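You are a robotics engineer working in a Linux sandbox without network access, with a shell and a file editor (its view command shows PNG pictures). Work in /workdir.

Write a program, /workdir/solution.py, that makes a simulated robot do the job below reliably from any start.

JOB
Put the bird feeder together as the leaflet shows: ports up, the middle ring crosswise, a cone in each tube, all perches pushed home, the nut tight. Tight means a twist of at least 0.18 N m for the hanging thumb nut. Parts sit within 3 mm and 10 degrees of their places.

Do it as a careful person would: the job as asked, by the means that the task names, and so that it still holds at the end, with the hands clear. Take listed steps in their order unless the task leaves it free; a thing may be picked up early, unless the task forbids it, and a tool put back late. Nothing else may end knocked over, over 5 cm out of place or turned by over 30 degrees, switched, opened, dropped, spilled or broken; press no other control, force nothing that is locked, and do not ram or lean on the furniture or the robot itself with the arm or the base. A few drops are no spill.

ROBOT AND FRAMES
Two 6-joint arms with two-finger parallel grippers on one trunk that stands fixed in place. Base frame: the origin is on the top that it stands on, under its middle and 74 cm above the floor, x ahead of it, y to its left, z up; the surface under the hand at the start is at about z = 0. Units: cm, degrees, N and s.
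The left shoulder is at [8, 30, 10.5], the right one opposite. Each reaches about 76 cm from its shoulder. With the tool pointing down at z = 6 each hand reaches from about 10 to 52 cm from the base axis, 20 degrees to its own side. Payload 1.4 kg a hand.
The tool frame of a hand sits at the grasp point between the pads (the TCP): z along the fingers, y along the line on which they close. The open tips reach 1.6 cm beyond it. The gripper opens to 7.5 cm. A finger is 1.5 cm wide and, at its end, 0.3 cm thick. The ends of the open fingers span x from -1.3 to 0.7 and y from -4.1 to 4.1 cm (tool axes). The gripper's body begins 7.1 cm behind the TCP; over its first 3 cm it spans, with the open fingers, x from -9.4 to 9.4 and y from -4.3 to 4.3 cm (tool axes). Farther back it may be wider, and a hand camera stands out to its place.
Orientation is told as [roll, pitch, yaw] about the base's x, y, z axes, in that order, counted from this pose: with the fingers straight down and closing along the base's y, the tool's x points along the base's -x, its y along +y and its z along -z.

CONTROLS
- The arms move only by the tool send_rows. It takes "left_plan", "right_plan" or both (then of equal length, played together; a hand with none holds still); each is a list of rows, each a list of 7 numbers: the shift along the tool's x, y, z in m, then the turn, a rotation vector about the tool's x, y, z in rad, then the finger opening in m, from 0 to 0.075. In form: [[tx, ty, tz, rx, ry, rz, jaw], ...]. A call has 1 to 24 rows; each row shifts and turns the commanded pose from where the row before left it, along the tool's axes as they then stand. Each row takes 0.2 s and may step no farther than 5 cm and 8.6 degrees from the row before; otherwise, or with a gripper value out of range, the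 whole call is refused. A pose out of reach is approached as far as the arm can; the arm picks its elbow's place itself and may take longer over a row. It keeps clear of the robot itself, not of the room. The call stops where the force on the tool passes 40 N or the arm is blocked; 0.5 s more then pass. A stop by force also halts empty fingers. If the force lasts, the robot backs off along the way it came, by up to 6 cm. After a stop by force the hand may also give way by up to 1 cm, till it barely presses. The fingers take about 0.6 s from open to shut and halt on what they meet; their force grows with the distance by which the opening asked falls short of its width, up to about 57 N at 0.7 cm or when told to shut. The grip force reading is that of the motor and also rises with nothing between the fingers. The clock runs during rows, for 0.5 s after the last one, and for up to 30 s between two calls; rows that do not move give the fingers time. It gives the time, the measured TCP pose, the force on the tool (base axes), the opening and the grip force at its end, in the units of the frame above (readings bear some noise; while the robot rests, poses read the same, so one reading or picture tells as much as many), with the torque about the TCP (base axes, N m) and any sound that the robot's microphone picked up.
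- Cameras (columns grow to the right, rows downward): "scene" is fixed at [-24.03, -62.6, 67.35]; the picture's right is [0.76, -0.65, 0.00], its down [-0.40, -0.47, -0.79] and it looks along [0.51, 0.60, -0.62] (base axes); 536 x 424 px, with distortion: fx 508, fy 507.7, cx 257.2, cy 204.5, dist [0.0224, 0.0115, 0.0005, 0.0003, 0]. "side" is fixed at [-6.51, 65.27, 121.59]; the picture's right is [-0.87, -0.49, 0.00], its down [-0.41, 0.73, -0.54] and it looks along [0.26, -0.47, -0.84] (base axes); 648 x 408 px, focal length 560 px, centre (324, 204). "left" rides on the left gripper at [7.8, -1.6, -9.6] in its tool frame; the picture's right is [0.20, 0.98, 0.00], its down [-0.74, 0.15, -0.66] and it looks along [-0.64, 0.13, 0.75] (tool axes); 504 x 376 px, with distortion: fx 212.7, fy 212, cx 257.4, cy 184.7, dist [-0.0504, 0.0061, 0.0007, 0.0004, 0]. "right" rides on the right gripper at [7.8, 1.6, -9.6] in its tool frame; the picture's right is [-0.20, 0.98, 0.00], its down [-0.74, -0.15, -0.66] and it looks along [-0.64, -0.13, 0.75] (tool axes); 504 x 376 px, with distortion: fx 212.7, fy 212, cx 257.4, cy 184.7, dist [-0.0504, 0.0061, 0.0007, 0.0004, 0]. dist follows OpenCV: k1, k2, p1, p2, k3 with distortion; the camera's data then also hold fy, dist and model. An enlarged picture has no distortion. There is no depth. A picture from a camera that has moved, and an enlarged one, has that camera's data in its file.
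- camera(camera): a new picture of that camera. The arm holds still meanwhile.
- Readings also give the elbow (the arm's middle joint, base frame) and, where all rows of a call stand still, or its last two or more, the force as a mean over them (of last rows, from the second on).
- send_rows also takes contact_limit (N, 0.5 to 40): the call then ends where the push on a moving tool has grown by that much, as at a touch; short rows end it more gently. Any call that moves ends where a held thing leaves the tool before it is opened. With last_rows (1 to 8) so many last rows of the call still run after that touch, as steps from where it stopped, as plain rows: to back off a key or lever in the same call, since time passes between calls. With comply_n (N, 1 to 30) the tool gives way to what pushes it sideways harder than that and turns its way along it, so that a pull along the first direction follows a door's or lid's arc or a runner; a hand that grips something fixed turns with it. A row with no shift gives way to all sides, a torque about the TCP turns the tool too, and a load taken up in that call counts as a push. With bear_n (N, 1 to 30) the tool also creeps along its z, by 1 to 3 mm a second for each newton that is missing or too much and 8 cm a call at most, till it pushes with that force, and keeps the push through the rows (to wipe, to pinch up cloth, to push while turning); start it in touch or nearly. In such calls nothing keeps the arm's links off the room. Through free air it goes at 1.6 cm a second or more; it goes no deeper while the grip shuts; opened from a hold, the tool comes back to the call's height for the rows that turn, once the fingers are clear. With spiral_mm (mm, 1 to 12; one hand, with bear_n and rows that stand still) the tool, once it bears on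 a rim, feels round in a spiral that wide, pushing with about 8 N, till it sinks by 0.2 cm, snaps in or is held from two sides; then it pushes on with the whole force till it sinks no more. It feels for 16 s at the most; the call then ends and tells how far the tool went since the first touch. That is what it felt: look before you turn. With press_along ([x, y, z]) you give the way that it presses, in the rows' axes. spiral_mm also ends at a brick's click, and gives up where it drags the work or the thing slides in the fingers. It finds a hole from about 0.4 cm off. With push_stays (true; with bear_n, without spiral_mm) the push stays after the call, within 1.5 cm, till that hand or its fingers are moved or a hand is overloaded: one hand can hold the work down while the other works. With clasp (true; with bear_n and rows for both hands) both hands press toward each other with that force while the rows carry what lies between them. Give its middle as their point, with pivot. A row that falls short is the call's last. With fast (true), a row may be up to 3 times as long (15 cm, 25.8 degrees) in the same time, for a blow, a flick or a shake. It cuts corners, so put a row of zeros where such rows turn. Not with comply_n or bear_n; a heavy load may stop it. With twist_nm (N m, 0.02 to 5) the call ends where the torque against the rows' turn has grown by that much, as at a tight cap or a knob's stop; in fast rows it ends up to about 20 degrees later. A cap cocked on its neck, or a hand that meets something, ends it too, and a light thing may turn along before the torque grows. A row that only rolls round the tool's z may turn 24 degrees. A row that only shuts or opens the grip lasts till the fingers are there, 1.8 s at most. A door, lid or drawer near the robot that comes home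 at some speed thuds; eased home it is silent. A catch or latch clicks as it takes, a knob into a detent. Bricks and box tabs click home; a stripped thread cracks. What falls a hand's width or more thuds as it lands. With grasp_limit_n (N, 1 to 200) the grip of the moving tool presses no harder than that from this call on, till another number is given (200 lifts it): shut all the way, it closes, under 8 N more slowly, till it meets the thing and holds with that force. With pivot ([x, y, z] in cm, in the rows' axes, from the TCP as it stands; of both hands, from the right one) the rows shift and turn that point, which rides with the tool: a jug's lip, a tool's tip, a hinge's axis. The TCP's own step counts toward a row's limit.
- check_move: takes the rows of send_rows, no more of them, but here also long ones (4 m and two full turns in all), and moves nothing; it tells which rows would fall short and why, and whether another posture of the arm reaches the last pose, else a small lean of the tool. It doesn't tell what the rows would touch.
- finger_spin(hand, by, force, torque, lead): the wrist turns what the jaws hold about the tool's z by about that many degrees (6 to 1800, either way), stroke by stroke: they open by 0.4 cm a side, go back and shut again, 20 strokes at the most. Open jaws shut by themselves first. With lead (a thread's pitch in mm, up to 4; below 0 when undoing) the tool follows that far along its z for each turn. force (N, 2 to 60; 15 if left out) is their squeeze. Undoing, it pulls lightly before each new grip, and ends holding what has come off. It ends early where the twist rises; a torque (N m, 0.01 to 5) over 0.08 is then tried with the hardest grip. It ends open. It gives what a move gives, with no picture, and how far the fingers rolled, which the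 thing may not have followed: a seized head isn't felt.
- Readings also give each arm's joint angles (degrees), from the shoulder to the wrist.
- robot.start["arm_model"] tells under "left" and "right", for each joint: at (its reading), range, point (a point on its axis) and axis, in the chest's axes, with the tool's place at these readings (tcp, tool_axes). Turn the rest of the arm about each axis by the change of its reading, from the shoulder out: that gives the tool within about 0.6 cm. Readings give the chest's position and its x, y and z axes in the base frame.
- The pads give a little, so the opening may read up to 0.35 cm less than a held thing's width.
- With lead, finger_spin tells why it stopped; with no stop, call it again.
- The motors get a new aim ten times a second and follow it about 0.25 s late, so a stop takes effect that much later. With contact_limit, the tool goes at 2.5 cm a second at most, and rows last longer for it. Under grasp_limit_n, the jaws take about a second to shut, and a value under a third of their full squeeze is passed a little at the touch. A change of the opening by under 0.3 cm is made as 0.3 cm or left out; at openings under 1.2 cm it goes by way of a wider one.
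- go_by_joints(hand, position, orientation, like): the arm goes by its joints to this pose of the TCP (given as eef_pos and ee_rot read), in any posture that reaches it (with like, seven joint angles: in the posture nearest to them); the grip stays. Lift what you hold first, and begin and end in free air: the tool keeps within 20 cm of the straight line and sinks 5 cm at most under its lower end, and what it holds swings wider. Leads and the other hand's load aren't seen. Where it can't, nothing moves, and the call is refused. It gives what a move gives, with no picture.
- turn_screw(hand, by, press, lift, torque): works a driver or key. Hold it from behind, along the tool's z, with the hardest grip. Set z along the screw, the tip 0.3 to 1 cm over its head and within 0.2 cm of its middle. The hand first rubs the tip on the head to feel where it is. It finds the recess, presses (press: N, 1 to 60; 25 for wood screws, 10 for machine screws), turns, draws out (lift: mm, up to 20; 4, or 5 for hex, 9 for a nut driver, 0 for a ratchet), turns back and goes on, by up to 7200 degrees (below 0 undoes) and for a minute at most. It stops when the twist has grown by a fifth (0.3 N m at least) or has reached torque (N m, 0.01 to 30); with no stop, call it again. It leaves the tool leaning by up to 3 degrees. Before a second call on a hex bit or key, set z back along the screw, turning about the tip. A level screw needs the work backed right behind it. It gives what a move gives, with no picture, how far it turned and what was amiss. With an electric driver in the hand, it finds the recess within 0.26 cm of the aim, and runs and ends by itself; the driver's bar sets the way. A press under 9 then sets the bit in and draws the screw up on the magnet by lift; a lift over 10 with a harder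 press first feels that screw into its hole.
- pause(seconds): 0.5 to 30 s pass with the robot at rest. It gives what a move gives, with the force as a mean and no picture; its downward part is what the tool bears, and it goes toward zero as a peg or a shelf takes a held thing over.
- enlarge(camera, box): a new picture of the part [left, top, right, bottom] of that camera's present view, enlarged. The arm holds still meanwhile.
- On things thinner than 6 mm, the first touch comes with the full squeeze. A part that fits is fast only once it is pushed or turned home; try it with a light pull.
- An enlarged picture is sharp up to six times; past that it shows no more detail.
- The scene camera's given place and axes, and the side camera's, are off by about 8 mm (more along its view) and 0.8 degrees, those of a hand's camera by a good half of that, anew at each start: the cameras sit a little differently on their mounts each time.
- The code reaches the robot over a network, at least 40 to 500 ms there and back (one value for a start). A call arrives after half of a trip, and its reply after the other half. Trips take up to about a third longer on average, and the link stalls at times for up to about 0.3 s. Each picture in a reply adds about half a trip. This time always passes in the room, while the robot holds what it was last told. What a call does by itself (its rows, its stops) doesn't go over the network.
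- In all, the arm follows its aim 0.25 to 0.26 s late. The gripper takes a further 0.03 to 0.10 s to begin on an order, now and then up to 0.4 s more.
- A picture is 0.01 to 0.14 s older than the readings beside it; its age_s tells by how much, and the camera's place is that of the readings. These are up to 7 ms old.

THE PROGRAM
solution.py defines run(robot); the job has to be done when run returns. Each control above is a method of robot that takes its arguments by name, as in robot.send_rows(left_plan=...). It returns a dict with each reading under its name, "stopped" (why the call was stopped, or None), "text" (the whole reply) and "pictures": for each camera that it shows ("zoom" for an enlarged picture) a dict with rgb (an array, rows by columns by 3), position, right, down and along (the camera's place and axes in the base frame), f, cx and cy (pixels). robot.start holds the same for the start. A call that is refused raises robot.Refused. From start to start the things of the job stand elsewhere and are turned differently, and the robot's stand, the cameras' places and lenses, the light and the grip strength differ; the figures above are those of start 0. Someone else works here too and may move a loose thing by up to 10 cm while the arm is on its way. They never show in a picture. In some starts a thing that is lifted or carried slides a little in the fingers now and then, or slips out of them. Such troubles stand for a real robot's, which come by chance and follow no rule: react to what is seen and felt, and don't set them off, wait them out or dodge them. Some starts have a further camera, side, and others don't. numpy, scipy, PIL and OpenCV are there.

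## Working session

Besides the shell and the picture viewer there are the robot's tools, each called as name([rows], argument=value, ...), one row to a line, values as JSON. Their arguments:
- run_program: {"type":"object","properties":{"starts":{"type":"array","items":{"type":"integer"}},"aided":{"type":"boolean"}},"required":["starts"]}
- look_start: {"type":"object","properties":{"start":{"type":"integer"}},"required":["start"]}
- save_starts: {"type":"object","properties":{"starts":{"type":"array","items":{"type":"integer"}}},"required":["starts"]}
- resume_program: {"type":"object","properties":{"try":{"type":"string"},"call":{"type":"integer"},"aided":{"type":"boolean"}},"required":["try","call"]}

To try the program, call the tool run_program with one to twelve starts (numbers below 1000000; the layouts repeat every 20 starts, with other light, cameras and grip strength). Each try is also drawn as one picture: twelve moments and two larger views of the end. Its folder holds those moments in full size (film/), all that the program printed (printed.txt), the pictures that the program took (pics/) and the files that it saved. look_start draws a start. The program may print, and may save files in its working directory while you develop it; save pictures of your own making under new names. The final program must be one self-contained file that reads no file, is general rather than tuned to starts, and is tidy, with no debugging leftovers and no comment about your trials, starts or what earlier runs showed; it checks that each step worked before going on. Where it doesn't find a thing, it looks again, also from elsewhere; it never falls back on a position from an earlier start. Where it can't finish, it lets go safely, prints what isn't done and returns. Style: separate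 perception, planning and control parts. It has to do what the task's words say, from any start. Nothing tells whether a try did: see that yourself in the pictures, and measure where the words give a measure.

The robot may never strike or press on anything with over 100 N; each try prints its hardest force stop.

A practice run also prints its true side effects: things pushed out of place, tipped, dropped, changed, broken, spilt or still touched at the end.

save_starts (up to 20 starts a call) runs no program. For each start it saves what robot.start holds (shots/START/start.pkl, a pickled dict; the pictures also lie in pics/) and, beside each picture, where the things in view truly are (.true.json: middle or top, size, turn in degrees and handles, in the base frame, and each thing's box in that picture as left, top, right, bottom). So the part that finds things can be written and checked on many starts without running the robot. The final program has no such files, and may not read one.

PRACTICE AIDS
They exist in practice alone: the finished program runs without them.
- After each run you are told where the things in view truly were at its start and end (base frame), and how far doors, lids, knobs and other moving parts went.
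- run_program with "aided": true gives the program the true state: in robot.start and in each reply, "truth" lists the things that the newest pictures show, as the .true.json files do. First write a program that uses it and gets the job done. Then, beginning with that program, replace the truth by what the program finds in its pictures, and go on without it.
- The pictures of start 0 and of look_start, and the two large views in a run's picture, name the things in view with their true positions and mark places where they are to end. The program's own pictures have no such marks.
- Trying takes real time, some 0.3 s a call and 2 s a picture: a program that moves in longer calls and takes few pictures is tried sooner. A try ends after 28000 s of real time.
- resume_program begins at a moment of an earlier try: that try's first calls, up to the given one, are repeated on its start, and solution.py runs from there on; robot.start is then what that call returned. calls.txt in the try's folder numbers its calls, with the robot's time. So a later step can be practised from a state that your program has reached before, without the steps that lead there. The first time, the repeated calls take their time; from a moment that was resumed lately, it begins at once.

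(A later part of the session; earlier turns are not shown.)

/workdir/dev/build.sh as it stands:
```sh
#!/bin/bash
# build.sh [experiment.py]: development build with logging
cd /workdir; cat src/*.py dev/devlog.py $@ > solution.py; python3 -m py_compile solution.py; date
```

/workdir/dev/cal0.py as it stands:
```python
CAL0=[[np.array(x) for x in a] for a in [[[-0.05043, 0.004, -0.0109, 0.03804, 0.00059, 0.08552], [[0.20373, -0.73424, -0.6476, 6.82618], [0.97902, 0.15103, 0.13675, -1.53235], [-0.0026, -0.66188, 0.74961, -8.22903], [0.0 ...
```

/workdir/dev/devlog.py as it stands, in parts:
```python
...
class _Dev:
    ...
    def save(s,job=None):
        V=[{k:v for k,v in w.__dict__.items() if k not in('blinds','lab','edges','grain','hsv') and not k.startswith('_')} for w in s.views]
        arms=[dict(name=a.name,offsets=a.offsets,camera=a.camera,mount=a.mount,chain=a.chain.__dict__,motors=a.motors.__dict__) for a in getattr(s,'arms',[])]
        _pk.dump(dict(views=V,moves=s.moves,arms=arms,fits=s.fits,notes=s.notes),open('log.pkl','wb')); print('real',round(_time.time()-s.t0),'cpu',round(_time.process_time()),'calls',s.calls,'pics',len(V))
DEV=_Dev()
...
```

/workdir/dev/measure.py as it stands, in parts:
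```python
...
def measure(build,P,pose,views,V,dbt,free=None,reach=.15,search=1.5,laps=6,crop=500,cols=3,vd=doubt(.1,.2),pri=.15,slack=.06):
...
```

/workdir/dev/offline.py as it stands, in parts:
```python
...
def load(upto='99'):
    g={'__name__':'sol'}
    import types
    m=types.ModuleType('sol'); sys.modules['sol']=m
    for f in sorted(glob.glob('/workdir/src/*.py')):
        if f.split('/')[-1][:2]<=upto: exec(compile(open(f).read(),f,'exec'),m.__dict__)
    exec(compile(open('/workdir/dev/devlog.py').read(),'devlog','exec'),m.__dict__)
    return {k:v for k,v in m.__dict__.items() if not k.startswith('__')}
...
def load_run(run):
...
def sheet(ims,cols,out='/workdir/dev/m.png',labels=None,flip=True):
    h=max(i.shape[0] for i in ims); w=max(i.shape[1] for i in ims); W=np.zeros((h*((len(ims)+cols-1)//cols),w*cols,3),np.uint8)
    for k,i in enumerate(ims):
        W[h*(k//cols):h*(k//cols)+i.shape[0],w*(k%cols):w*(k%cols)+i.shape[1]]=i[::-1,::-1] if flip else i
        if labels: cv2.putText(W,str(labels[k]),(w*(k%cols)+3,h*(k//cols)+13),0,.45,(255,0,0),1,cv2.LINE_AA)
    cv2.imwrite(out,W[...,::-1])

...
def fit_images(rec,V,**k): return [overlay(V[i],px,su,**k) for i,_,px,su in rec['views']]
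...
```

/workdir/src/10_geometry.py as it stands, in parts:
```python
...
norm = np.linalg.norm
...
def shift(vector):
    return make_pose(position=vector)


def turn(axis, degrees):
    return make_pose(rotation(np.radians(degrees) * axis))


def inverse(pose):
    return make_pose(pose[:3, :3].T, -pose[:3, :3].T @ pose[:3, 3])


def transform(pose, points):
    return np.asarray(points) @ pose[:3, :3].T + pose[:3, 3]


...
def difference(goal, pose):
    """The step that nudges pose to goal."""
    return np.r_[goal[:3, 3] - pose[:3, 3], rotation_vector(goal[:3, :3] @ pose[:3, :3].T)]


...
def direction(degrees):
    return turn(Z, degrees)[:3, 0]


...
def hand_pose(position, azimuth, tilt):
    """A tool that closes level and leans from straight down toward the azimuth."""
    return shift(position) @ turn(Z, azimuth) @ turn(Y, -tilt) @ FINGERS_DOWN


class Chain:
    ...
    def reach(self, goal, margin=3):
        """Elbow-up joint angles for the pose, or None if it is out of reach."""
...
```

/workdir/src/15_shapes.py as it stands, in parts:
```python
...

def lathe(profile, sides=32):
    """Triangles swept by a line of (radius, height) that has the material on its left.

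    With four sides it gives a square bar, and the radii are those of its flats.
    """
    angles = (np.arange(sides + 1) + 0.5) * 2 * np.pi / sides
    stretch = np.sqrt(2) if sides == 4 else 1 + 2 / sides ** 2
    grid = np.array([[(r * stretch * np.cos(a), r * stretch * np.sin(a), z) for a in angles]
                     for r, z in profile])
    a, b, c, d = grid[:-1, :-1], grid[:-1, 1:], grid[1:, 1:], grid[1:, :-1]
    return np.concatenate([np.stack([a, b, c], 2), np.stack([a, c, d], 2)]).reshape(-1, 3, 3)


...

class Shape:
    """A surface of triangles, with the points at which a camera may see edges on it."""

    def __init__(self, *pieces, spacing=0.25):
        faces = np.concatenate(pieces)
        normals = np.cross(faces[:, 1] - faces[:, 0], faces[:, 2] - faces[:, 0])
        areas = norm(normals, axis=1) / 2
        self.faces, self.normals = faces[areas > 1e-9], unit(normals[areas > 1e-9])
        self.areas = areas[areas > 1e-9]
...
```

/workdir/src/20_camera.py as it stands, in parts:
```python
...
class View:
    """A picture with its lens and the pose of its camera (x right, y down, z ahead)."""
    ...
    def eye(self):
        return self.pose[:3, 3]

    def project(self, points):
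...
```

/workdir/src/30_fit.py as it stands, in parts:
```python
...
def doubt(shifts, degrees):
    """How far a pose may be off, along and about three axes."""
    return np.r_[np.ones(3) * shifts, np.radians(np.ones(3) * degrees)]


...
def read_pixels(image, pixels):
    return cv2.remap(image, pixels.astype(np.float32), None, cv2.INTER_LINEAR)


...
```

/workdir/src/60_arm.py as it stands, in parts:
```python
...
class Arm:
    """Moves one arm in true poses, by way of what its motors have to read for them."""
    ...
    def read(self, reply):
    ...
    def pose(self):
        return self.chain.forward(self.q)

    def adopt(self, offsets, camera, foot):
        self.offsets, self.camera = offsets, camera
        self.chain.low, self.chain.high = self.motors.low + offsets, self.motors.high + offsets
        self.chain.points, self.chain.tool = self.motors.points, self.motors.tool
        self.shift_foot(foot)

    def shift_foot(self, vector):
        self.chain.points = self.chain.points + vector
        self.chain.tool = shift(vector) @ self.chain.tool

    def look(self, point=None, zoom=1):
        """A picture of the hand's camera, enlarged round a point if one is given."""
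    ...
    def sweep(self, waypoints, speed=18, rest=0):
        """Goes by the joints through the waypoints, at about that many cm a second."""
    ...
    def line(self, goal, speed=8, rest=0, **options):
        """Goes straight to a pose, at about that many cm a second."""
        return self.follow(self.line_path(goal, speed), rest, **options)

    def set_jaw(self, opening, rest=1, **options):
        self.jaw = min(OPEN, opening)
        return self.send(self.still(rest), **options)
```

View /workdir/dev/m.png

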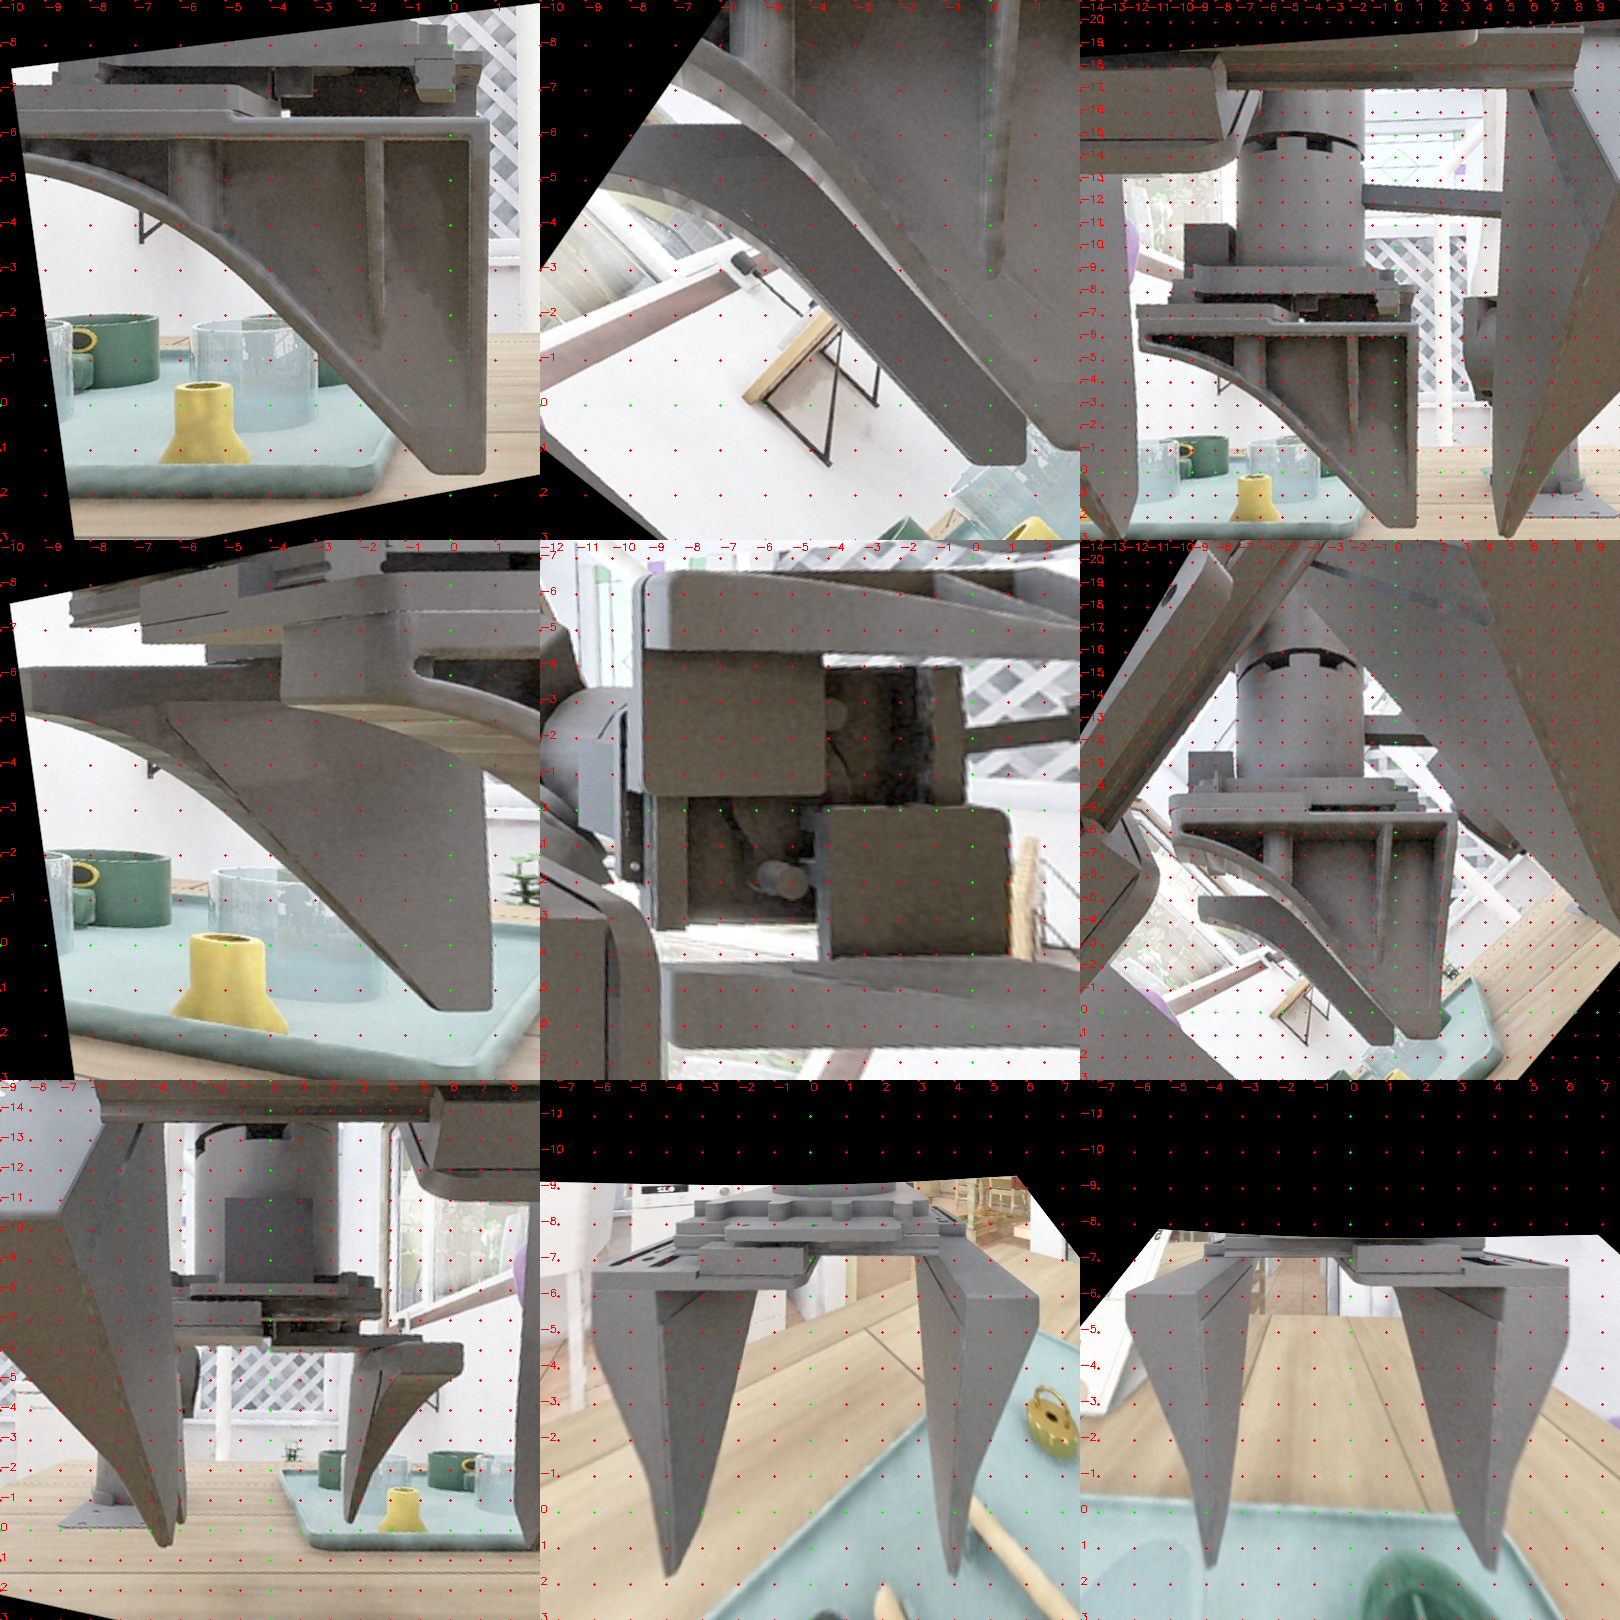

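```bash
cd /workdir; python3 - <<'EOF'
s=open('src/15_shapes.py').read()
a=s.index('def lathe'); b=s.index('class Shape')
s=s[:a]+'''def loft(loops):
    """Triangles that join loops of points: anticlockwise ones, from the bottom up, face outward."""
    lower, upper = np.array(loops[:-1], float), np.array(loops[1:], float)
    a, b, c, d = lower, np.roll(lower, -1, 1), np.roll(upper, -1, 1), upper
    return np.concatenate([np.stack([a, b, c], 2), np.stack([a, c, d], 2)]).reshape(-1, 3, 3)


def lathe(profile, sides=32):
    """A line of (radius, height), with the material on its left, swept round the z axis."""
    circle = np.exp(2j * np.pi * np.arange(sides) / sides) * (1 + 2 / sides ** 2)
    return loft([[(r * point.real, r * point.imag, z) for point in circle] for r, z in profile])


def blocks(levels):
    """Joins rectangles, each given as (least x, most x, least y, most y, height)."""
    return loft([[(x0, y0, z), (x1, y0, z), (x1, y1, z), (x0, y1, z)]
                 for x0, x1, y0, y1, z in levels])


def square_bar(profile):
    return blocks([(-half, half, -half, half, z) for half, z in profile])


'''+s[b:]
open('src/15_shapes.py','w').write(s)
EOF
cd dev; cat > m_finger.py <<'EOF'
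from measure import *
import copy
V=load_run('/workdir/runs/009_start0')['views']; W=load_run('/workdir/runs/008_start0')['views']; ims=[]
D=doubt(1,[.3,.3,.001])
measure(lambda R,h,H:Shape(lathe([(h,0),(R,0),(R,H),(h,H),(h,0)])),dict(R=1.1,h=.35,H=.9),shift([23.5,-43,.4]),[V[i] for i in (1,2,4,5,7,8)],V,D,search=3); ims+=fit_images(DEV.fits[-1],V,crop=400)[2:6:2]
measure(lambda R,r,L,c:Shape(transform(turn(Y,90),lathe([(0,-L),(r,-L),(R,c-L),(R,L-c),(r,L),(0,L)],16))),dict(R=.4,r=.3,L=3.2,c=.1),shift([21,-39.5,2])@turn(Z,90),[V[i] for i in (1,2,4,5,7,8)],V,doubt(1,[1,1,5]),search=2); ims+=fit_images(DEV.fits[-1],V,crop=400)[1:6:4]
def fingers(w,x1,x0,x2,i0,i1,o0,o1,o2,z0,z1,z2):
    xi=lambda z:x0+(x2-x0)*(z-z0)/(-3.1-z0); yi=lambda z:i0+(i1-i0)*(z-z0)/(-6.1-z0)
    f=blocks([(-9.4,x1,yi(-6.1),o2,-6.1),(-9.4,x1,yi(z2),o2,z2),(x2,x1,yi(-3.1),o1+(o2-o1)*(-3.1-z1)/(z2-z1),-3.1),(xi(z1),x1,yi(z1),o1,z1),(x0,x1,i0,o0,z0)])+[0,w/2,0]
    return Shape(f,f[:,::-1]*[1,-1,1],spacing=.15)
P=dict(w=7.5,x1=.7,x0=-.5,x2=-5,i0=.05,i1=.55,o0=.35,o1=.85,o2=2.45,z0=1.6,z1=-.9,z2=-5)
A=[]
for src,ids,own in ((V,(10,11,13,14,17,19,22,23),0),(W,(29,0,1,5,8,14,22,23),1)):
    for i in ids:
        v=copy.copy(src[i]); v.pose=inverse(v.tool if own else v.other[0])@v.pose; v.index=len(A); A.append(v)
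measure(fingers,P,np.eye(4),A,A,doubt(.3,1),free=['x0','x2','i0','i1','o0','o1','o2','z1','z2'],search=0,reach=.25,vd=doubt(.15,.3)); ims+=fit_images(DEV.fits[-1],A,crop=400)[:12]
sheet(ims,4)
EOF
python3 m_finger.py
cat > e8.py <<'EOF'
def run(robot):
    L,R=Arm(robot,'left'),Arm(robot,'right'); L.partner,R.partner=R,L; DEV.arms=[L,R]
    L.adopt(*CAL0[0]); R.adopt(*CAL0[1]); L.shift_foot(.45*Z); R.shift_foot(.45*Z)
    def go(A,p,az,tilt):
        q=A.chain.reach(hand_pose(p,az,tilt))
        if q is None: print('unreachable',A.name,p,az,tilt); return False
        A.sweep([q],rest=2); return True
    def shot(A,tag,P,size):
        DEV.tag=tag; P=np.array(P,float); loc=transform(inverse(A.pose@A.camera),P)
        return A.look(P,np.clip(376/(212*size*norm(loc)/loc[2]**2),1.3,6))
    def base(): return [(t['centre'],t.get('tilt')) for t in DEV.truth if 'base' in t['name']]
    go(R,[30,-20,12],60,20)
    go(L,[24,14,16],-60,30)
    go(L,[19,-5,9],-80,62)
    for k in range(1):
        DEV.tag='touch'; print(L.line(hand_pose([19,-5,2.0],-80,62),speed=2,contact_limit=8),L.pose[:3,3],(L.pose@L.mount)[:3,3],(L.pose@L.camera)[:3,3],L.force)
        shot(R,'touch',(L.pose@L.mount)[:3,3],10); L.look()
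        L.line(hand_pose([19,-5,9],-80,62))
    DEV.tag='small'
    T=hand_pose([20,0,26],-60,55); L.line(T,rest=3)
    for k in range(20):
        T=shift([[.05,0,0],[0,.05,0],[-.05,0,0],[0,0,-.2],[0,0,-.2]][k//4])@T; L.line(T,rest=2); print('small',k,difference(L.pose,T)*[1,1,1,57,57,57],np.degrees(L.q-L.q_aim))
    B=np.array([31.4,-1.6,8]); d=direction(-50)
    L.line(hand_pose(B-8*d,-50,50)); L.line(hand_pose(B-3*d,-50,50)); L.set_jaw(5,3)
    for s in np.arange(2.5,-1,-.4):
        L.line(hand_pose(B-s*d,-50,50),rest=2); v=shot(R,'rod',B+6*Z,20); DEV.truth=v.truth; print(round(s,1),L.pose[:3,3],base(),L.force)
    L.line(hand_pose(B-8*d,-50,50))
    DEV.save()
EOF
./build.sh dev/cal0.py dev/e8.py
```

```text
R=1.100(0.012) h=0.347(0.005) H=0.795(0.013)
pos [ 25.57 -42.18   0.85] rot [0.39 0.59 0.  ] support 0.84
R=0.396(0.004) r=0.282(0.024) L=3.186(0.035) c=0.115(0.018)
pos [ 22.59 -38.74   2.43] rot [ 0.64  0.85 92.54] support 0.91
x0=-0.524(0.011) x2=-5.110(0.015) i0=0.005(0.005) i1=0.533(0.009) o0=0.338(0.009) o1=0.795(0.012) o2=2.388(0.011) z1=-0.961(0.034) z2=-4.890(0.016)
pos [-0.1  -0.   -0.02] rot [-0.53 -0.19 -1.18] support 0.34
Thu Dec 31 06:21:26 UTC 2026
```

View /workdir/dev/m.png

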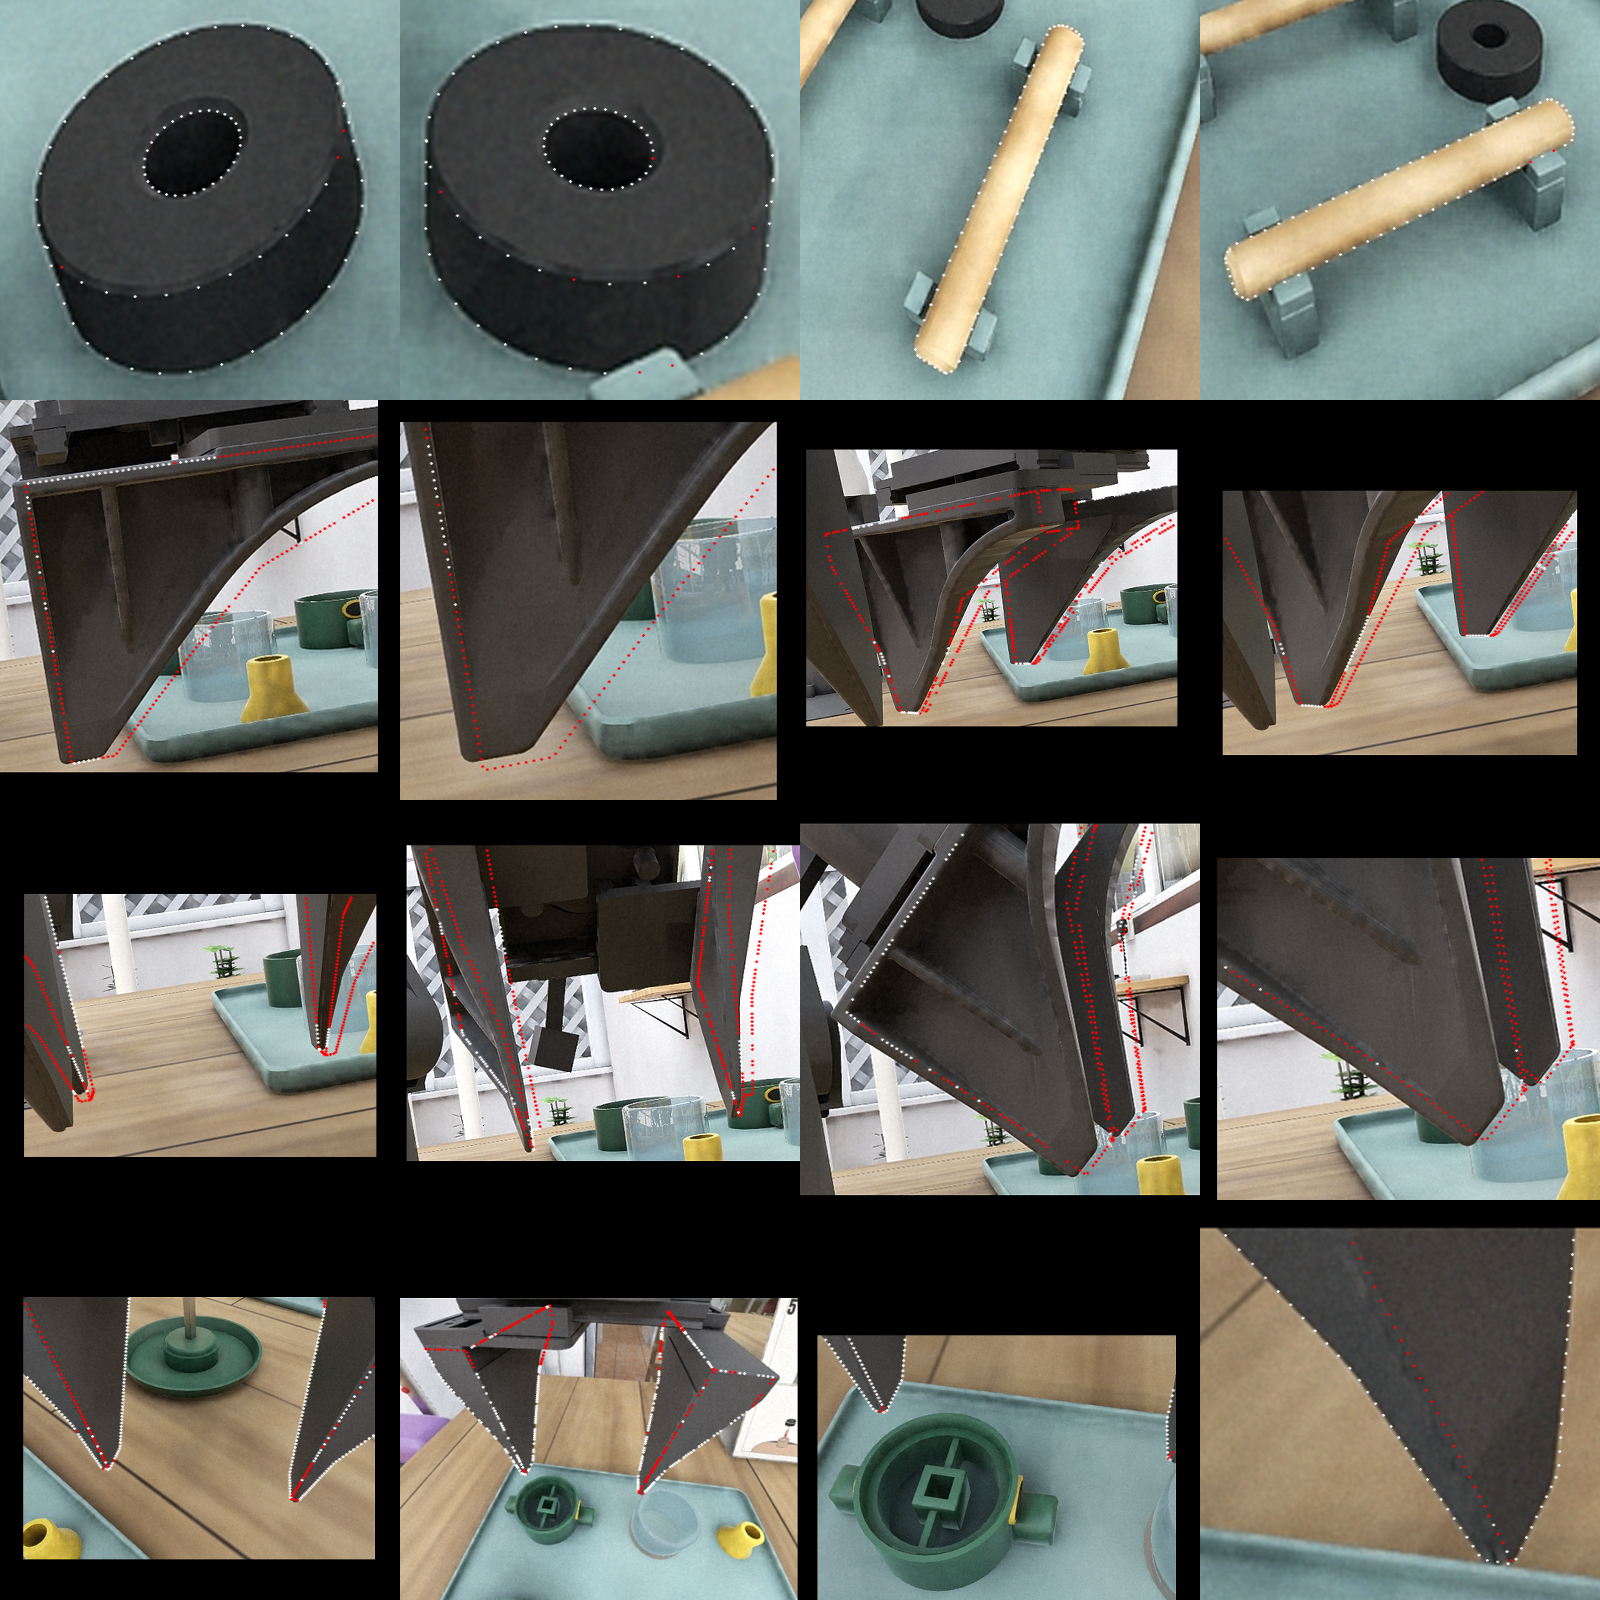

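run_program(starts=[0], aided=true)

```text
start 0: the program ran to its end; ended at 64 s after 50 calls; force stops 0; side effects: none; picture: runs/010_start0/film.png
truly, at the start (base frame, cm): bird feeder base middle [31.0, -3.0, 12.4], turned -90.0 degrees; port ring middle [44.1, 35.0, 1.9], turned -90.0 degrees; yellow seed cone middle [44.1, 17.4, 1.7], turned -90.0 degrees; clear seed tube middle [44.1, 24.8, 2.3], turned -90.0 degrees; wooden perch middle [30.4, -27.3, 2.0], turned -90.0 degrees; wooden perch middle [30.4, -39.7, 2.0], turned -90.0 degrees; port ring middle [34.1, 35.0, 1.9], turned -90.0 degrees; yellow seed cone middle [34.1, 17.4, 1.7], turned -90.0 degrees; clear seed tube middle [34.1, 24.8, 2.3], turned -90.0 degrees; wooden perch middle [25.4, -27.3, 2.0], turned -90.0 degrees; wooden perch middle [25.4, -39.7, 2.0], turned -90.0 degrees; port ring middle [24.1, 35.0, 1.9], turned -90.0 degrees; yellow seed cone middle [24.1, 17.4, 1.7], turned -90.0 degrees; clear seed tube middle [24.1, 24.8, 2.3], turned -90.0 degrees; wooden perch middle [20.4, -27.3, 2.0], turned -90.0 degrees; wooden perch middle [20.4, -39.7, 2.0], turned -90.0 degrees
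truly, at the end (base frame, cm): bird feeder base middle [31.8, -4.3, 12.4], turned -87.0 degrees; port ring middle [44.1, 35.0, 1.9], turned -90.0 degrees; yellow seed cone middle [44.1, 17.4, 1.7], turned -90.0 degrees; clear seed tube middle [44.1, 24.8, 2.3], turned -90.0 degrees; wooden perch middle [30.4, -27.3, 2.0], turned -90.0 degrees; wooden perch middle [30.4, -39.7, 2.0], turned -90.0 degrees; port ring middle [34.1, 35.0, 1.9], turned -90.0 degrees; clear seed tube middle [34.1, 24.8, 2.3], turned -90.0 degrees; wooden perch middle [25.4, -27.3, 2.0], turned -90.0 degrees; wooden perch middle [25.4, -39.7, 2.0], turned -90.0 degrees; port ring middle [24.1, 35.0, 1.9], turned -90.0 degrees; yellow seed cone middle [24.1, 17.4, 1.7], turned -90.0 degrees; clear seed tube middle [24.1, 24.8, 2.3], turned -90.0 degrees; wooden perch middle [20.4, -27.3, 2.0], turned -90.0 degrees; wooden perch middle [20.4, -39.7, 2.0], turned -90.0 degrees; copper hood middle [41.8, -28.1, 2.2], turned -90.0 degrees
 commanded pose now lies on the row's line, as far along as the tool got [18.99 -4.88  4.21] [15.28  6.77  1.78] [15.64  5.17  2.11] [1.5 2.2 7.1]
small 0 [-0.04 -0.16  0.07 -0.23 -0.21 -0.3 ] [ 0.16  0.06  0.01 -0.39 -0.06 -0.17]
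small 1 [-0.04 -0.14  0.07 -0.23 -0.21 -0.21] [ 0.19  0.03  0.03 -0.36  0.05 -0.09]
small 2 [-0.09 -0.14  0.07 -0.23 -0.21 -0.21] [ 0.31 -0.01  0.05 -0.34  0.14 -0.03]
small 3 [ 0.03 -0.11 -0.01 -0.16 -0.12  0.01] [ 0.09  0.07  0.11 -0.38  0.11  0.02]
small 4 [-0.   -0.16  0.01 -0.16 -0.13  0.01] [ 0.2   0.14  0.02 -0.35  0.2   0.08]
small 5 [-0.1  -0.18  0.04 -0.25 -0.16 -0.19] [ 0.36  0.03  0.09 -0.41  0.16  0.06]
small 6 [-0.07 -0.19  0.03 -0.25 -0.16 -0.09] [ 0.33  0.08  0.08 -0.45  0.22  0.1 ]
small 7 [-0.12 -0.16  0.03 -0.25 -0.16 -0.09] [ 0.43 -0.02  0.17 -0.42  0.31  0.16]
small 8 [-0.08 -0.16  0.03 -0.25 -0.16 -0.09] [ 0.34  0.01  0.15 -0.44  0.23  0.1 ]
small 9 [-0.09 -0.19  0.01 -0.16 -0.13 -0.19] [ 0.34  0.12  0.05 -0.37  0.15  0.04]
small 10 [-0.09 -0.22 -0.   -0.16 -0.13 -0.29] [ 0.32  0.17  0.05 -0.42  0.05 -0.03]
small 11 [-0.15 -0.13 -0.05 -0.16 -0.13 -0.39] [ 0.32 -0.1   0.33 -0.44 -0.02 -0.08]
small 12 [-0.18 -0.12 -0.04  0.12 -0.02 -0.39] [ 0.4   0.13 -0.05  0.02  0.05 -0.05]
small 13 [-0.24  0.03 -0.18  0.4   0.08 -0.39] [ 0.4  -0.06  0.2   0.26  0.05 -0.06]
small 14 [-0.15  0.01 -0.15  0.4   0.09 -0.29] [ 0.25  0.07  0.05  0.27  0.01 -0.09]
small 15 [-0.1   0.04 -0.13  0.4   0.09 -0.19] [ 0.14  0.09 -0.01  0.31  0.   -0.09]
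small 16 [-0.06  0.02 -0.18  0.4   0.08 -0.09] [ 0.14  0.13  0.06  0.21  0.08 -0.04]
small 17 [-0.11  0.1  -0.18  0.4   0.08 -0.09] [ 0.16 -0.07  0.2   0.27  0.1  -0.02]
small 18 [-0.12  0.09 -0.14  0.4   0.09 -0.19] [ 0.14 -0.03  0.06  0.36  0.   -0.09]
small 19 [-0.16  0.03 -0.07  0.31  0.05 -0.19] [ 0.29  0.02 -0.06  0.35  0.13 -0.01]
2.5 [29.73  0.4   7.8 ] [([31.0, -3.0, 12.4], 0)] [-2.39  3.33 -0.53]
2.1 [30.09  0.1   7.75] [([31.0, -3.0, 12.4], 0)] [-2.73  3.31 -0.31]
1.7 [30.2  -0.13  7.68] [([31.0, -3.0, 12.4], 0)] [-2.44  3.19 -0.39]
1.3 [30.47 -0.51  7.8 ] [([31.1, -3.1, 12.4], 0)] [-2.99  4.71 -0.87]
0.9 [30.75 -0.9   7.83] [([31.2, -3.3, 12.5], 2)] [-3.34  4.77  0.48]
0.5 [31.   -1.18  7.82] [([31.4, -3.6, 12.6], 2)] [-3.02  4.62  0.19]
0.1 [31.23 -1.46  7.89] [([31.6, -3.9, 12.5], 2)] [-3.45  4.7  -0.23]
-0.3 [31.6  -1.84  7.91] [([31.9, -4.3, 12.6], 2)] [-3.2   4.44 -0.07]
-0.7 [31.79 -2.16  7.98] [([32.1, -4.6, 12.6], 2)] [-1.65  2.22  0.1 ]
real 55 cpu 1 calls 50 pics 11
```

```bash
cd /workdir
cd dev; cat > t6.py <<'EOF'
from offline import *
ims=[]
for s in range(20):
    st=pickle.load(open(f'/workdir/shots/{s}/start.pkl','rb')); p=st['pictures']; v=View(p.get('side',p['scene']))
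    A,B=np.meshgrid(np.arange(80,-70,-.38),np.arange(75,-15,-.38)); im=read_pixels(v.rgb,v.project(np.dstack([B,A,0*A])))
    for x in range(0,71,10):
        for y in range(-60,71,10): cv2.circle(im,(int((80-y)/.38),int((75-x)/.38)),1,(255,0,0) if y else (0,0,255),-1)
    ims.append(im)
sheet(ims,4,labels=list(range(20)),flip=False)
EOF
python3 t6.py
```

```text
(no output)
```

View /workdir/dev/m.png

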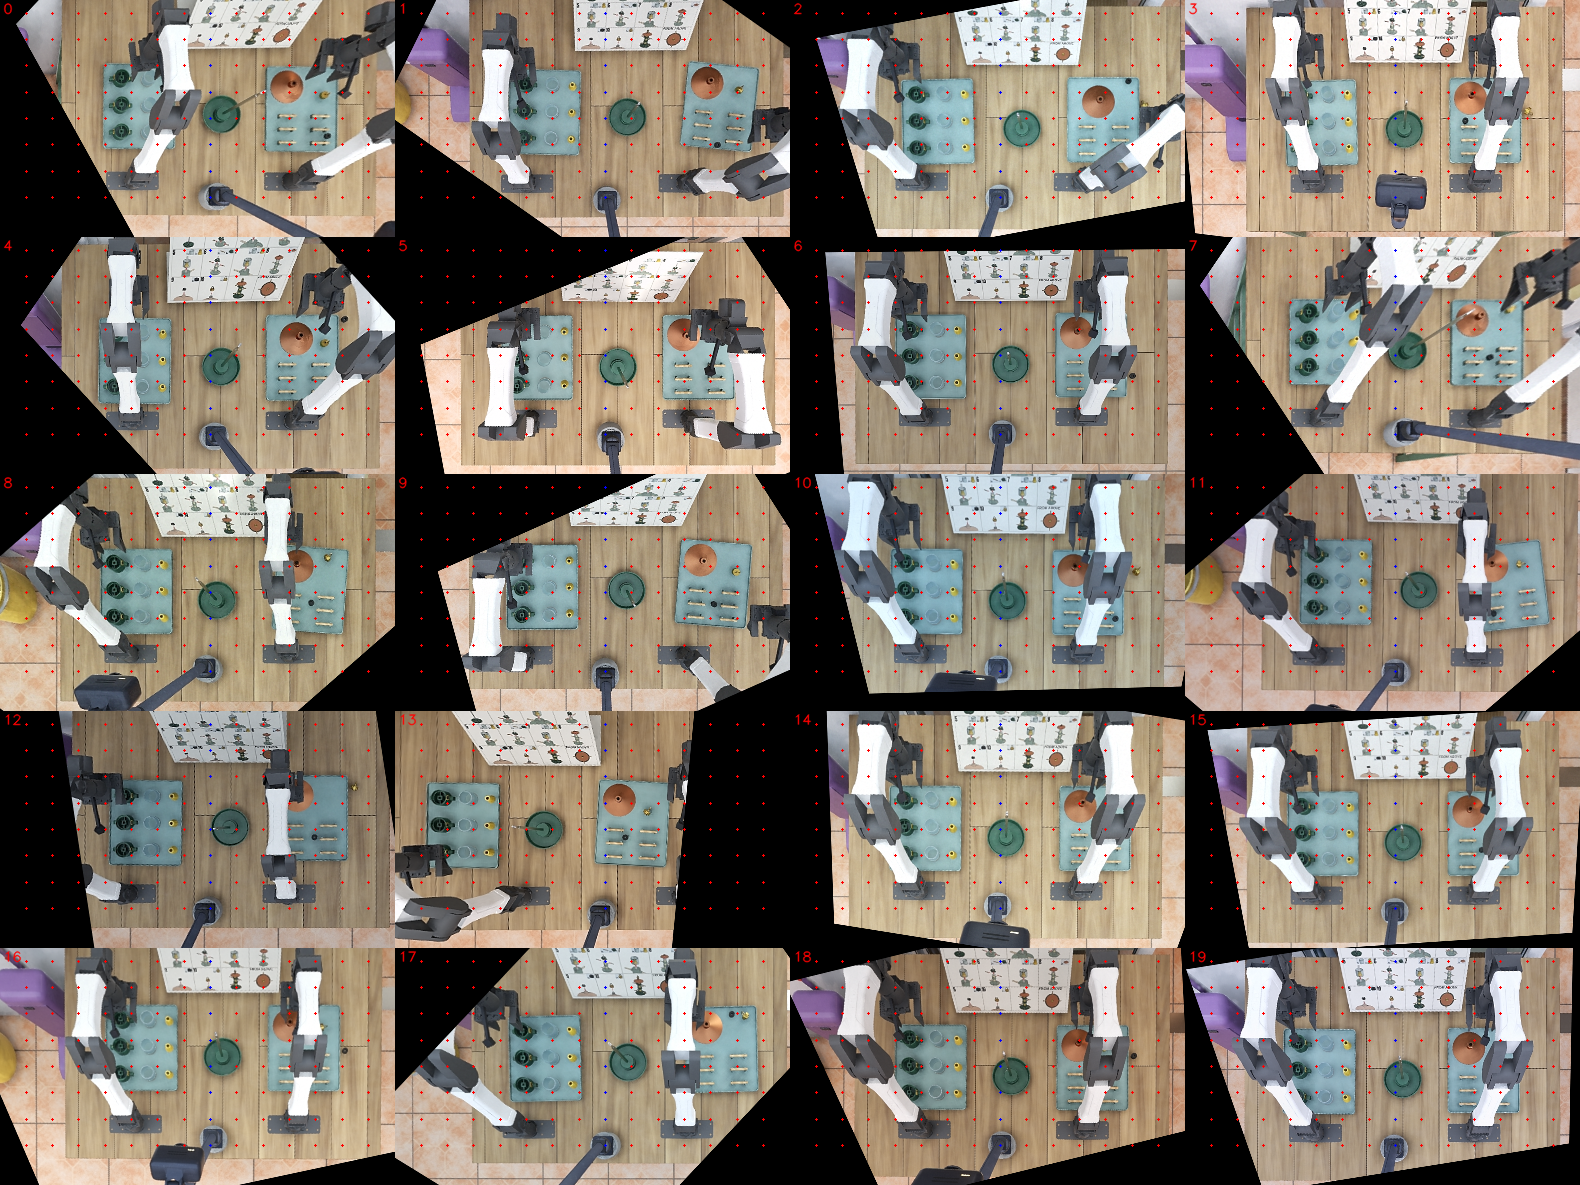

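```bash
cd /workdir/dev; cat > t7.py <<'EOF'
from offline import *
R={}
for run in sys.argv[1:]:
    M=pickle.load(open(glob.glob(f'/workdir/runs/{run}*')[0]+'/log.pkl','rb'))['moves']; last={}
    for m in M:
        e=np.degrees(m['q']-m['q_aim'])
        if m['h'] in last and np.abs(e).max()<1.5: R.setdefault(m['h'],[]).append((np.degrees(m['q']-last[m['h']]),e))
        last[m['h']]=m['q']
for h,r in R.items():
    d,e=np.array(r).transpose(1,0,2)
    for j in range(6):
        s=''
        for lo,hi in ((-999,-10),(-10,-1),(-1,-.1),(.1,1),(1,10),(10,999)):
            k=(d[:,j]>lo)&(d[:,j]<hi); s+='%6.2f±%.2f(%2d)'%(e[k,j].mean() if k.any() else 0,e[k,j].std() if k.any() else 0,k.sum())
        print(h,j+1,s)
EOF
python3 t7.py 008 009 010; python3 - <<'EOF'
import pickle,numpy as np
np.set_printoptions(precision=2,suppress=True,linewidth=200)
M=pickle.load(open('/workdir/runs/010_start0/log.pkl','rb'))['moves']
print(M[-1]['d'].keys()); print(M[8]['d']['text'])
q0=None
for m in M:
    if m['tag']=='small':
        if q0 is None: q0=m['q_aim']
        print(np.degrees(m['q_aim']-q0),np.degrees(m['q']-q0),m['d']['left_joint angles'])
EOF
```

```text
left 1  -0.11±0.23( 5)  0.27±0.12( 2) -0.04±0.21( 8)  0.20±0.15( 7)  0.01±0.20( 6) -0.06±0.27( 8)
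left 2   0.03±0.21( 9)  0.84±0.22( 2) -0.02±0.06( 6) -0.06±0.10( 8) -0.09±0.23(11) -0.20±0.10( 4)
left 3   0.44±0.29( 3)  0.23±0.24(10)  0.51±0.16( 8)  0.09±0.11(11) -0.37±1.06( 2)  0.13±0.18(10)
left 4   0.27±0.41( 8)  0.06±0.31( 4)  0.02±0.38(12) -0.41±0.14( 4) -0.47±0.28( 4) -0.38±0.24( 5)
left 5   0.31±0.23( 4)  0.22±0.29( 4) -0.06±0.19( 4)  0.01±0.17( 3) -0.26±0.15( 2) -0.14±0.22( 8)
left 6   0.31±0.19( 7)  0.26±0.18( 2) -0.14±0.00( 1) -0.23±0.00( 1)  0.00±0.00( 0) -0.31±0.22(13)
right 1   0.15±0.21( 2)  0.04±0.00( 1)  0.03±0.00( 1)  0.00±0.00( 0)  0.03±0.23( 5)  0.04±0.22( 4)
right 2   0.10±0.25( 5) -0.04±0.18( 2)  0.00±0.00( 0)  0.03±0.00( 1) -0.15±0.25( 2) -0.16±0.27( 2)
right 3   0.25±0.17( 4) -0.10±0.18( 3)  0.00±0.00( 0)  0.00±0.00( 0)  0.00±0.00( 0) -0.02±0.10( 6)
right 4   0.39±0.11( 3)  0.11±0.16( 5)  0.00±0.00( 0)  0.00±0.00( 0) -0.51±0.32( 3)  0.02±0.09( 2)
right 5   0.41±0.26( 5)  0.18±0.26( 2)  0.00±0.00( 0) -0.35±0.00( 1) -0.14±0.00( 1) -0.21±0.05( 4)
right 6   0.55±0.19( 5) -0.08±0.11( 2)  0.00±0.00( 0)  0.00±0.00( 0)  0.00±0.00( 0) -0.23±0.25( 6)
dict_keys(['stopped', 'text', 'time_s', 'left_eef_pos', 'left_ee_rot', 'left_force', 'left_wrist_torque', 'left_gripper_width', 'left_gripper_force', 'left_joint angles', 'left_elbow', 'right_eef_pos', 'right_ee_rot', 'right_force', 'right_wrist_torque', 'right_gripper_width', 'right_gripper_force', 'right_joint angles', 'right_elbow', "left joints allow a turn about the tool's z of", 'chest position', 'chest axes', 'truth'])
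time_s: 22.7
left_eef_pos: [19.41, -1.72, 26.92]
left_ee_rot: [7.3, -57.8, -71.9]
left_force: [-0.4, 0.3, 0.0]
left_mean force: [-0.99, 0.47, -0.83]
left_wrist_torque: [-0.05, -0.01, -0.01]
left_gripper_width: 7.49
left_gripper_force: 0.1
left_joint angles: [70.0, -20.9, 0.0, 105.7, 37.3, 95.6, -1.0]
left_elbow: [3.5, 37.0, 35.18]
right_eef_pos: [28.82, -21.9, 11.32]
right_ee_rot: [-1.0, -14.8, 59.9]
right_force: [-1.0, 1.1, 0.1]
right_mean force: [-0.04, -0.11, 0.04]
right_wrist_torque: [-0.02, -0.02, 0.0]
right_gripper_width: 7.49
right_gripper_force: 0.1
right_joint angles: [20.1, -10.4, 0.0, 115.7, 62.5, 81.4, -38.8]
right_elbow: [3.41, -30.91, 36.51]
left joints allow a turn about the tool's z of: [120.0, -120.0]
chest position: [0.0, -0.01, 10.49]
chest axes: [[1.0, 0.0, 0.0], [0.0, 1.0, 0.0], [0.0, 0.0, 1.0]]
[0. 0. 0. 0. 0. 0.] [ 0.36  0.05  0.04 -0.41 -0.06 -0.18] [70.3, -20.9, 0.0, 105.7, 37.3, 95.7, -1.0]
[-0.12  0.04 -0.02 -0.02 -0.09 -0.07] [ 0.05  0.1  -0.01 -0.41 -0.15 -0.24] [70.1, -20.9, 0.0, 105.7, 37.3, 95.7, -1.0]
[-0.23  0.08 -0.04 -0.05 -0.19 -0.13] [-0.04  0.1  -0.02 -0.41 -0.14 -0.23] [70.0, -20.9, 0.0, 105.7, 37.3, 95.6, -1.0]
[-0.35  0.12 -0.07 -0.07 -0.28 -0.2 ] [-0.04  0.1  -0.02 -0.41 -0.14 -0.23] [70.0, -20.9, 0.0, 105.7, 37.3, 95.6, -1.0]
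[-0.46  0.16 -0.09 -0.09 -0.38 -0.27] [-0.37  0.23  0.02 -0.47 -0.27 -0.25] [69.6, -20.8, 0.0, 105.7, 37.3, 95.6, -1.1]
[-0.51  0.06 -0.03 -0.06 -0.42 -0.3 ] [-0.31  0.2  -0.01 -0.41 -0.22 -0.22] [69.7, -20.8, 0.0, 105.7, 37.3, 95.6, -1.0]
[-0.56 -0.03  0.03 -0.03 -0.46 -0.33] [-0.21 -0.    0.12 -0.44 -0.3  -0.27] [69.8, -20.9, 0.0, 105.7, 37.3, 95.6, -1.0]
[-0.61 -0.13  0.09  0.01 -0.5  -0.36] [-0.29 -0.05  0.17 -0.44 -0.28 -0.25] [69.7, -21.0, 0.0, 105.8, 37.3, 95.6, -1.0]
[-0.66 -0.22  0.15  0.04 -0.54 -0.39] [-0.24 -0.25  0.31 -0.38 -0.24 -0.23] [69.8, -21.2, 0.0, 106.0, 37.3, 95.6, -1.0]
[-0.55 -0.26  0.17  0.06 -0.45 -0.32] [-0.21 -0.26  0.32 -0.38 -0.22 -0.22] [69.8, -21.2, 0.0, 106.0, 37.3, 95.6, -1.0]
[-0.43 -0.3   0.19  0.09 -0.35 -0.25] [-0.09 -0.18  0.24 -0.28 -0.2  -0.21] [69.9, -21.2, 0.0, 105.9, 37.4, 95.6, -1.0]
[-0.32 -0.34  0.21  0.11 -0.26 -0.18] [-0.   -0.17  0.26 -0.31 -0.2  -0.21] [70.0, -21.2, 0.0, 106.0, 37.4, 95.6, -1.0]
[-0.2  -0.38  0.23  0.13 -0.16 -0.12] [ 0.12 -0.48  0.57 -0.3  -0.18 -0.2 ] [70.1, -21.4, 0.0, 106.2, 37.4, 95.7, -1.0]
[-0.2  -0.52  0.8  -0.29 -0.16 -0.11] [ 0.2  -0.39  0.74 -0.27 -0.11 -0.17] [70.2, -21.4, 0.0, 106.5, 37.4, 95.7, -1.0]
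[-0.2  -0.66  1.36 -0.71 -0.16 -0.11] [ 0.2  -0.72  1.55 -0.46 -0.11 -0.18] [70.2, -21.7, 0.0, 107.3, 37.2, 95.7, -1.0]
[-0.2  -0.79  1.91 -1.14 -0.16 -0.11] [ 0.05 -0.72  1.97 -0.86 -0.15 -0.2 ] [70.0, -21.8, 0.0, 107.7, 36.8, 95.7, -1.0]
[-0.2  -0.92  2.47 -1.56 -0.16 -0.11] [-0.06 -0.83  2.46 -1.25 -0.16 -0.21] [69.9, -21.8, 0.0, 108.2, 36.4, 95.7, -1.0]
[-0.2  -1.04  3.02 -1.99 -0.16 -0.11] [-0.06 -0.92  3.08 -1.78 -0.08 -0.15] [69.9, -22.0, 0.0, 108.8, 35.9, 95.6, -1.0]
[-0.2  -1.17  3.57 -2.41 -0.16 -0.11] [-0.04 -1.23  3.77 -2.14 -0.06 -0.14] [69.9, -22.3, 0.0, 109.5, 35.5, 95.7, -1.0]
[-0.2  -1.29  4.11 -2.83 -0.16 -0.11] [-0.06 -1.32  4.18 -2.47 -0.16 -0.2 ] [70.0, -22.3, 0.0, 109.8, 35.3, 95.7, -1.0]
[-0.2  -1.41  4.65 -3.26 -0.16 -0.11] [ 0.09 -1.39  4.59 -2.91 -0.04 -0.12] [70.0, -22.4, 0.0, 110.3, 34.8, 95.7, -1.0]
[-14.9    2.95  36.53 -34.66  -4.13  -2.68] [-14.9    2.73  37.14 -35.13  -4.25  -2.59] [55.1, -18.2, 0.0, 142.8, 2.6, 91.6, -3.4]
[-15.29  15.04  27.17 -37.4   -4.42  -2.92] [-15.46  14.97  27.74 -37.74  -4.73  -3.07] [54.5, -6.1, 0.0, 133.4, 0.1, 90.9, -3.9]
[-15.29  15.04  27.17 -37.4   -4.42  -2.92] [-15.35  15.16  27.6  -37.88  -4.82  -3.12] [54.7, -5.9, 0.0, 133.3, -0.2, 91.0, -3.9]
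[-15.32  16.18  26.15 -37.51  -4.45  -2.94] [-15.47  16.17  26.6  -37.89  -4.83  -3.13] [54.5, -4.9, 0.0, 132.3, -0.2, 91.0, -3.9]
```

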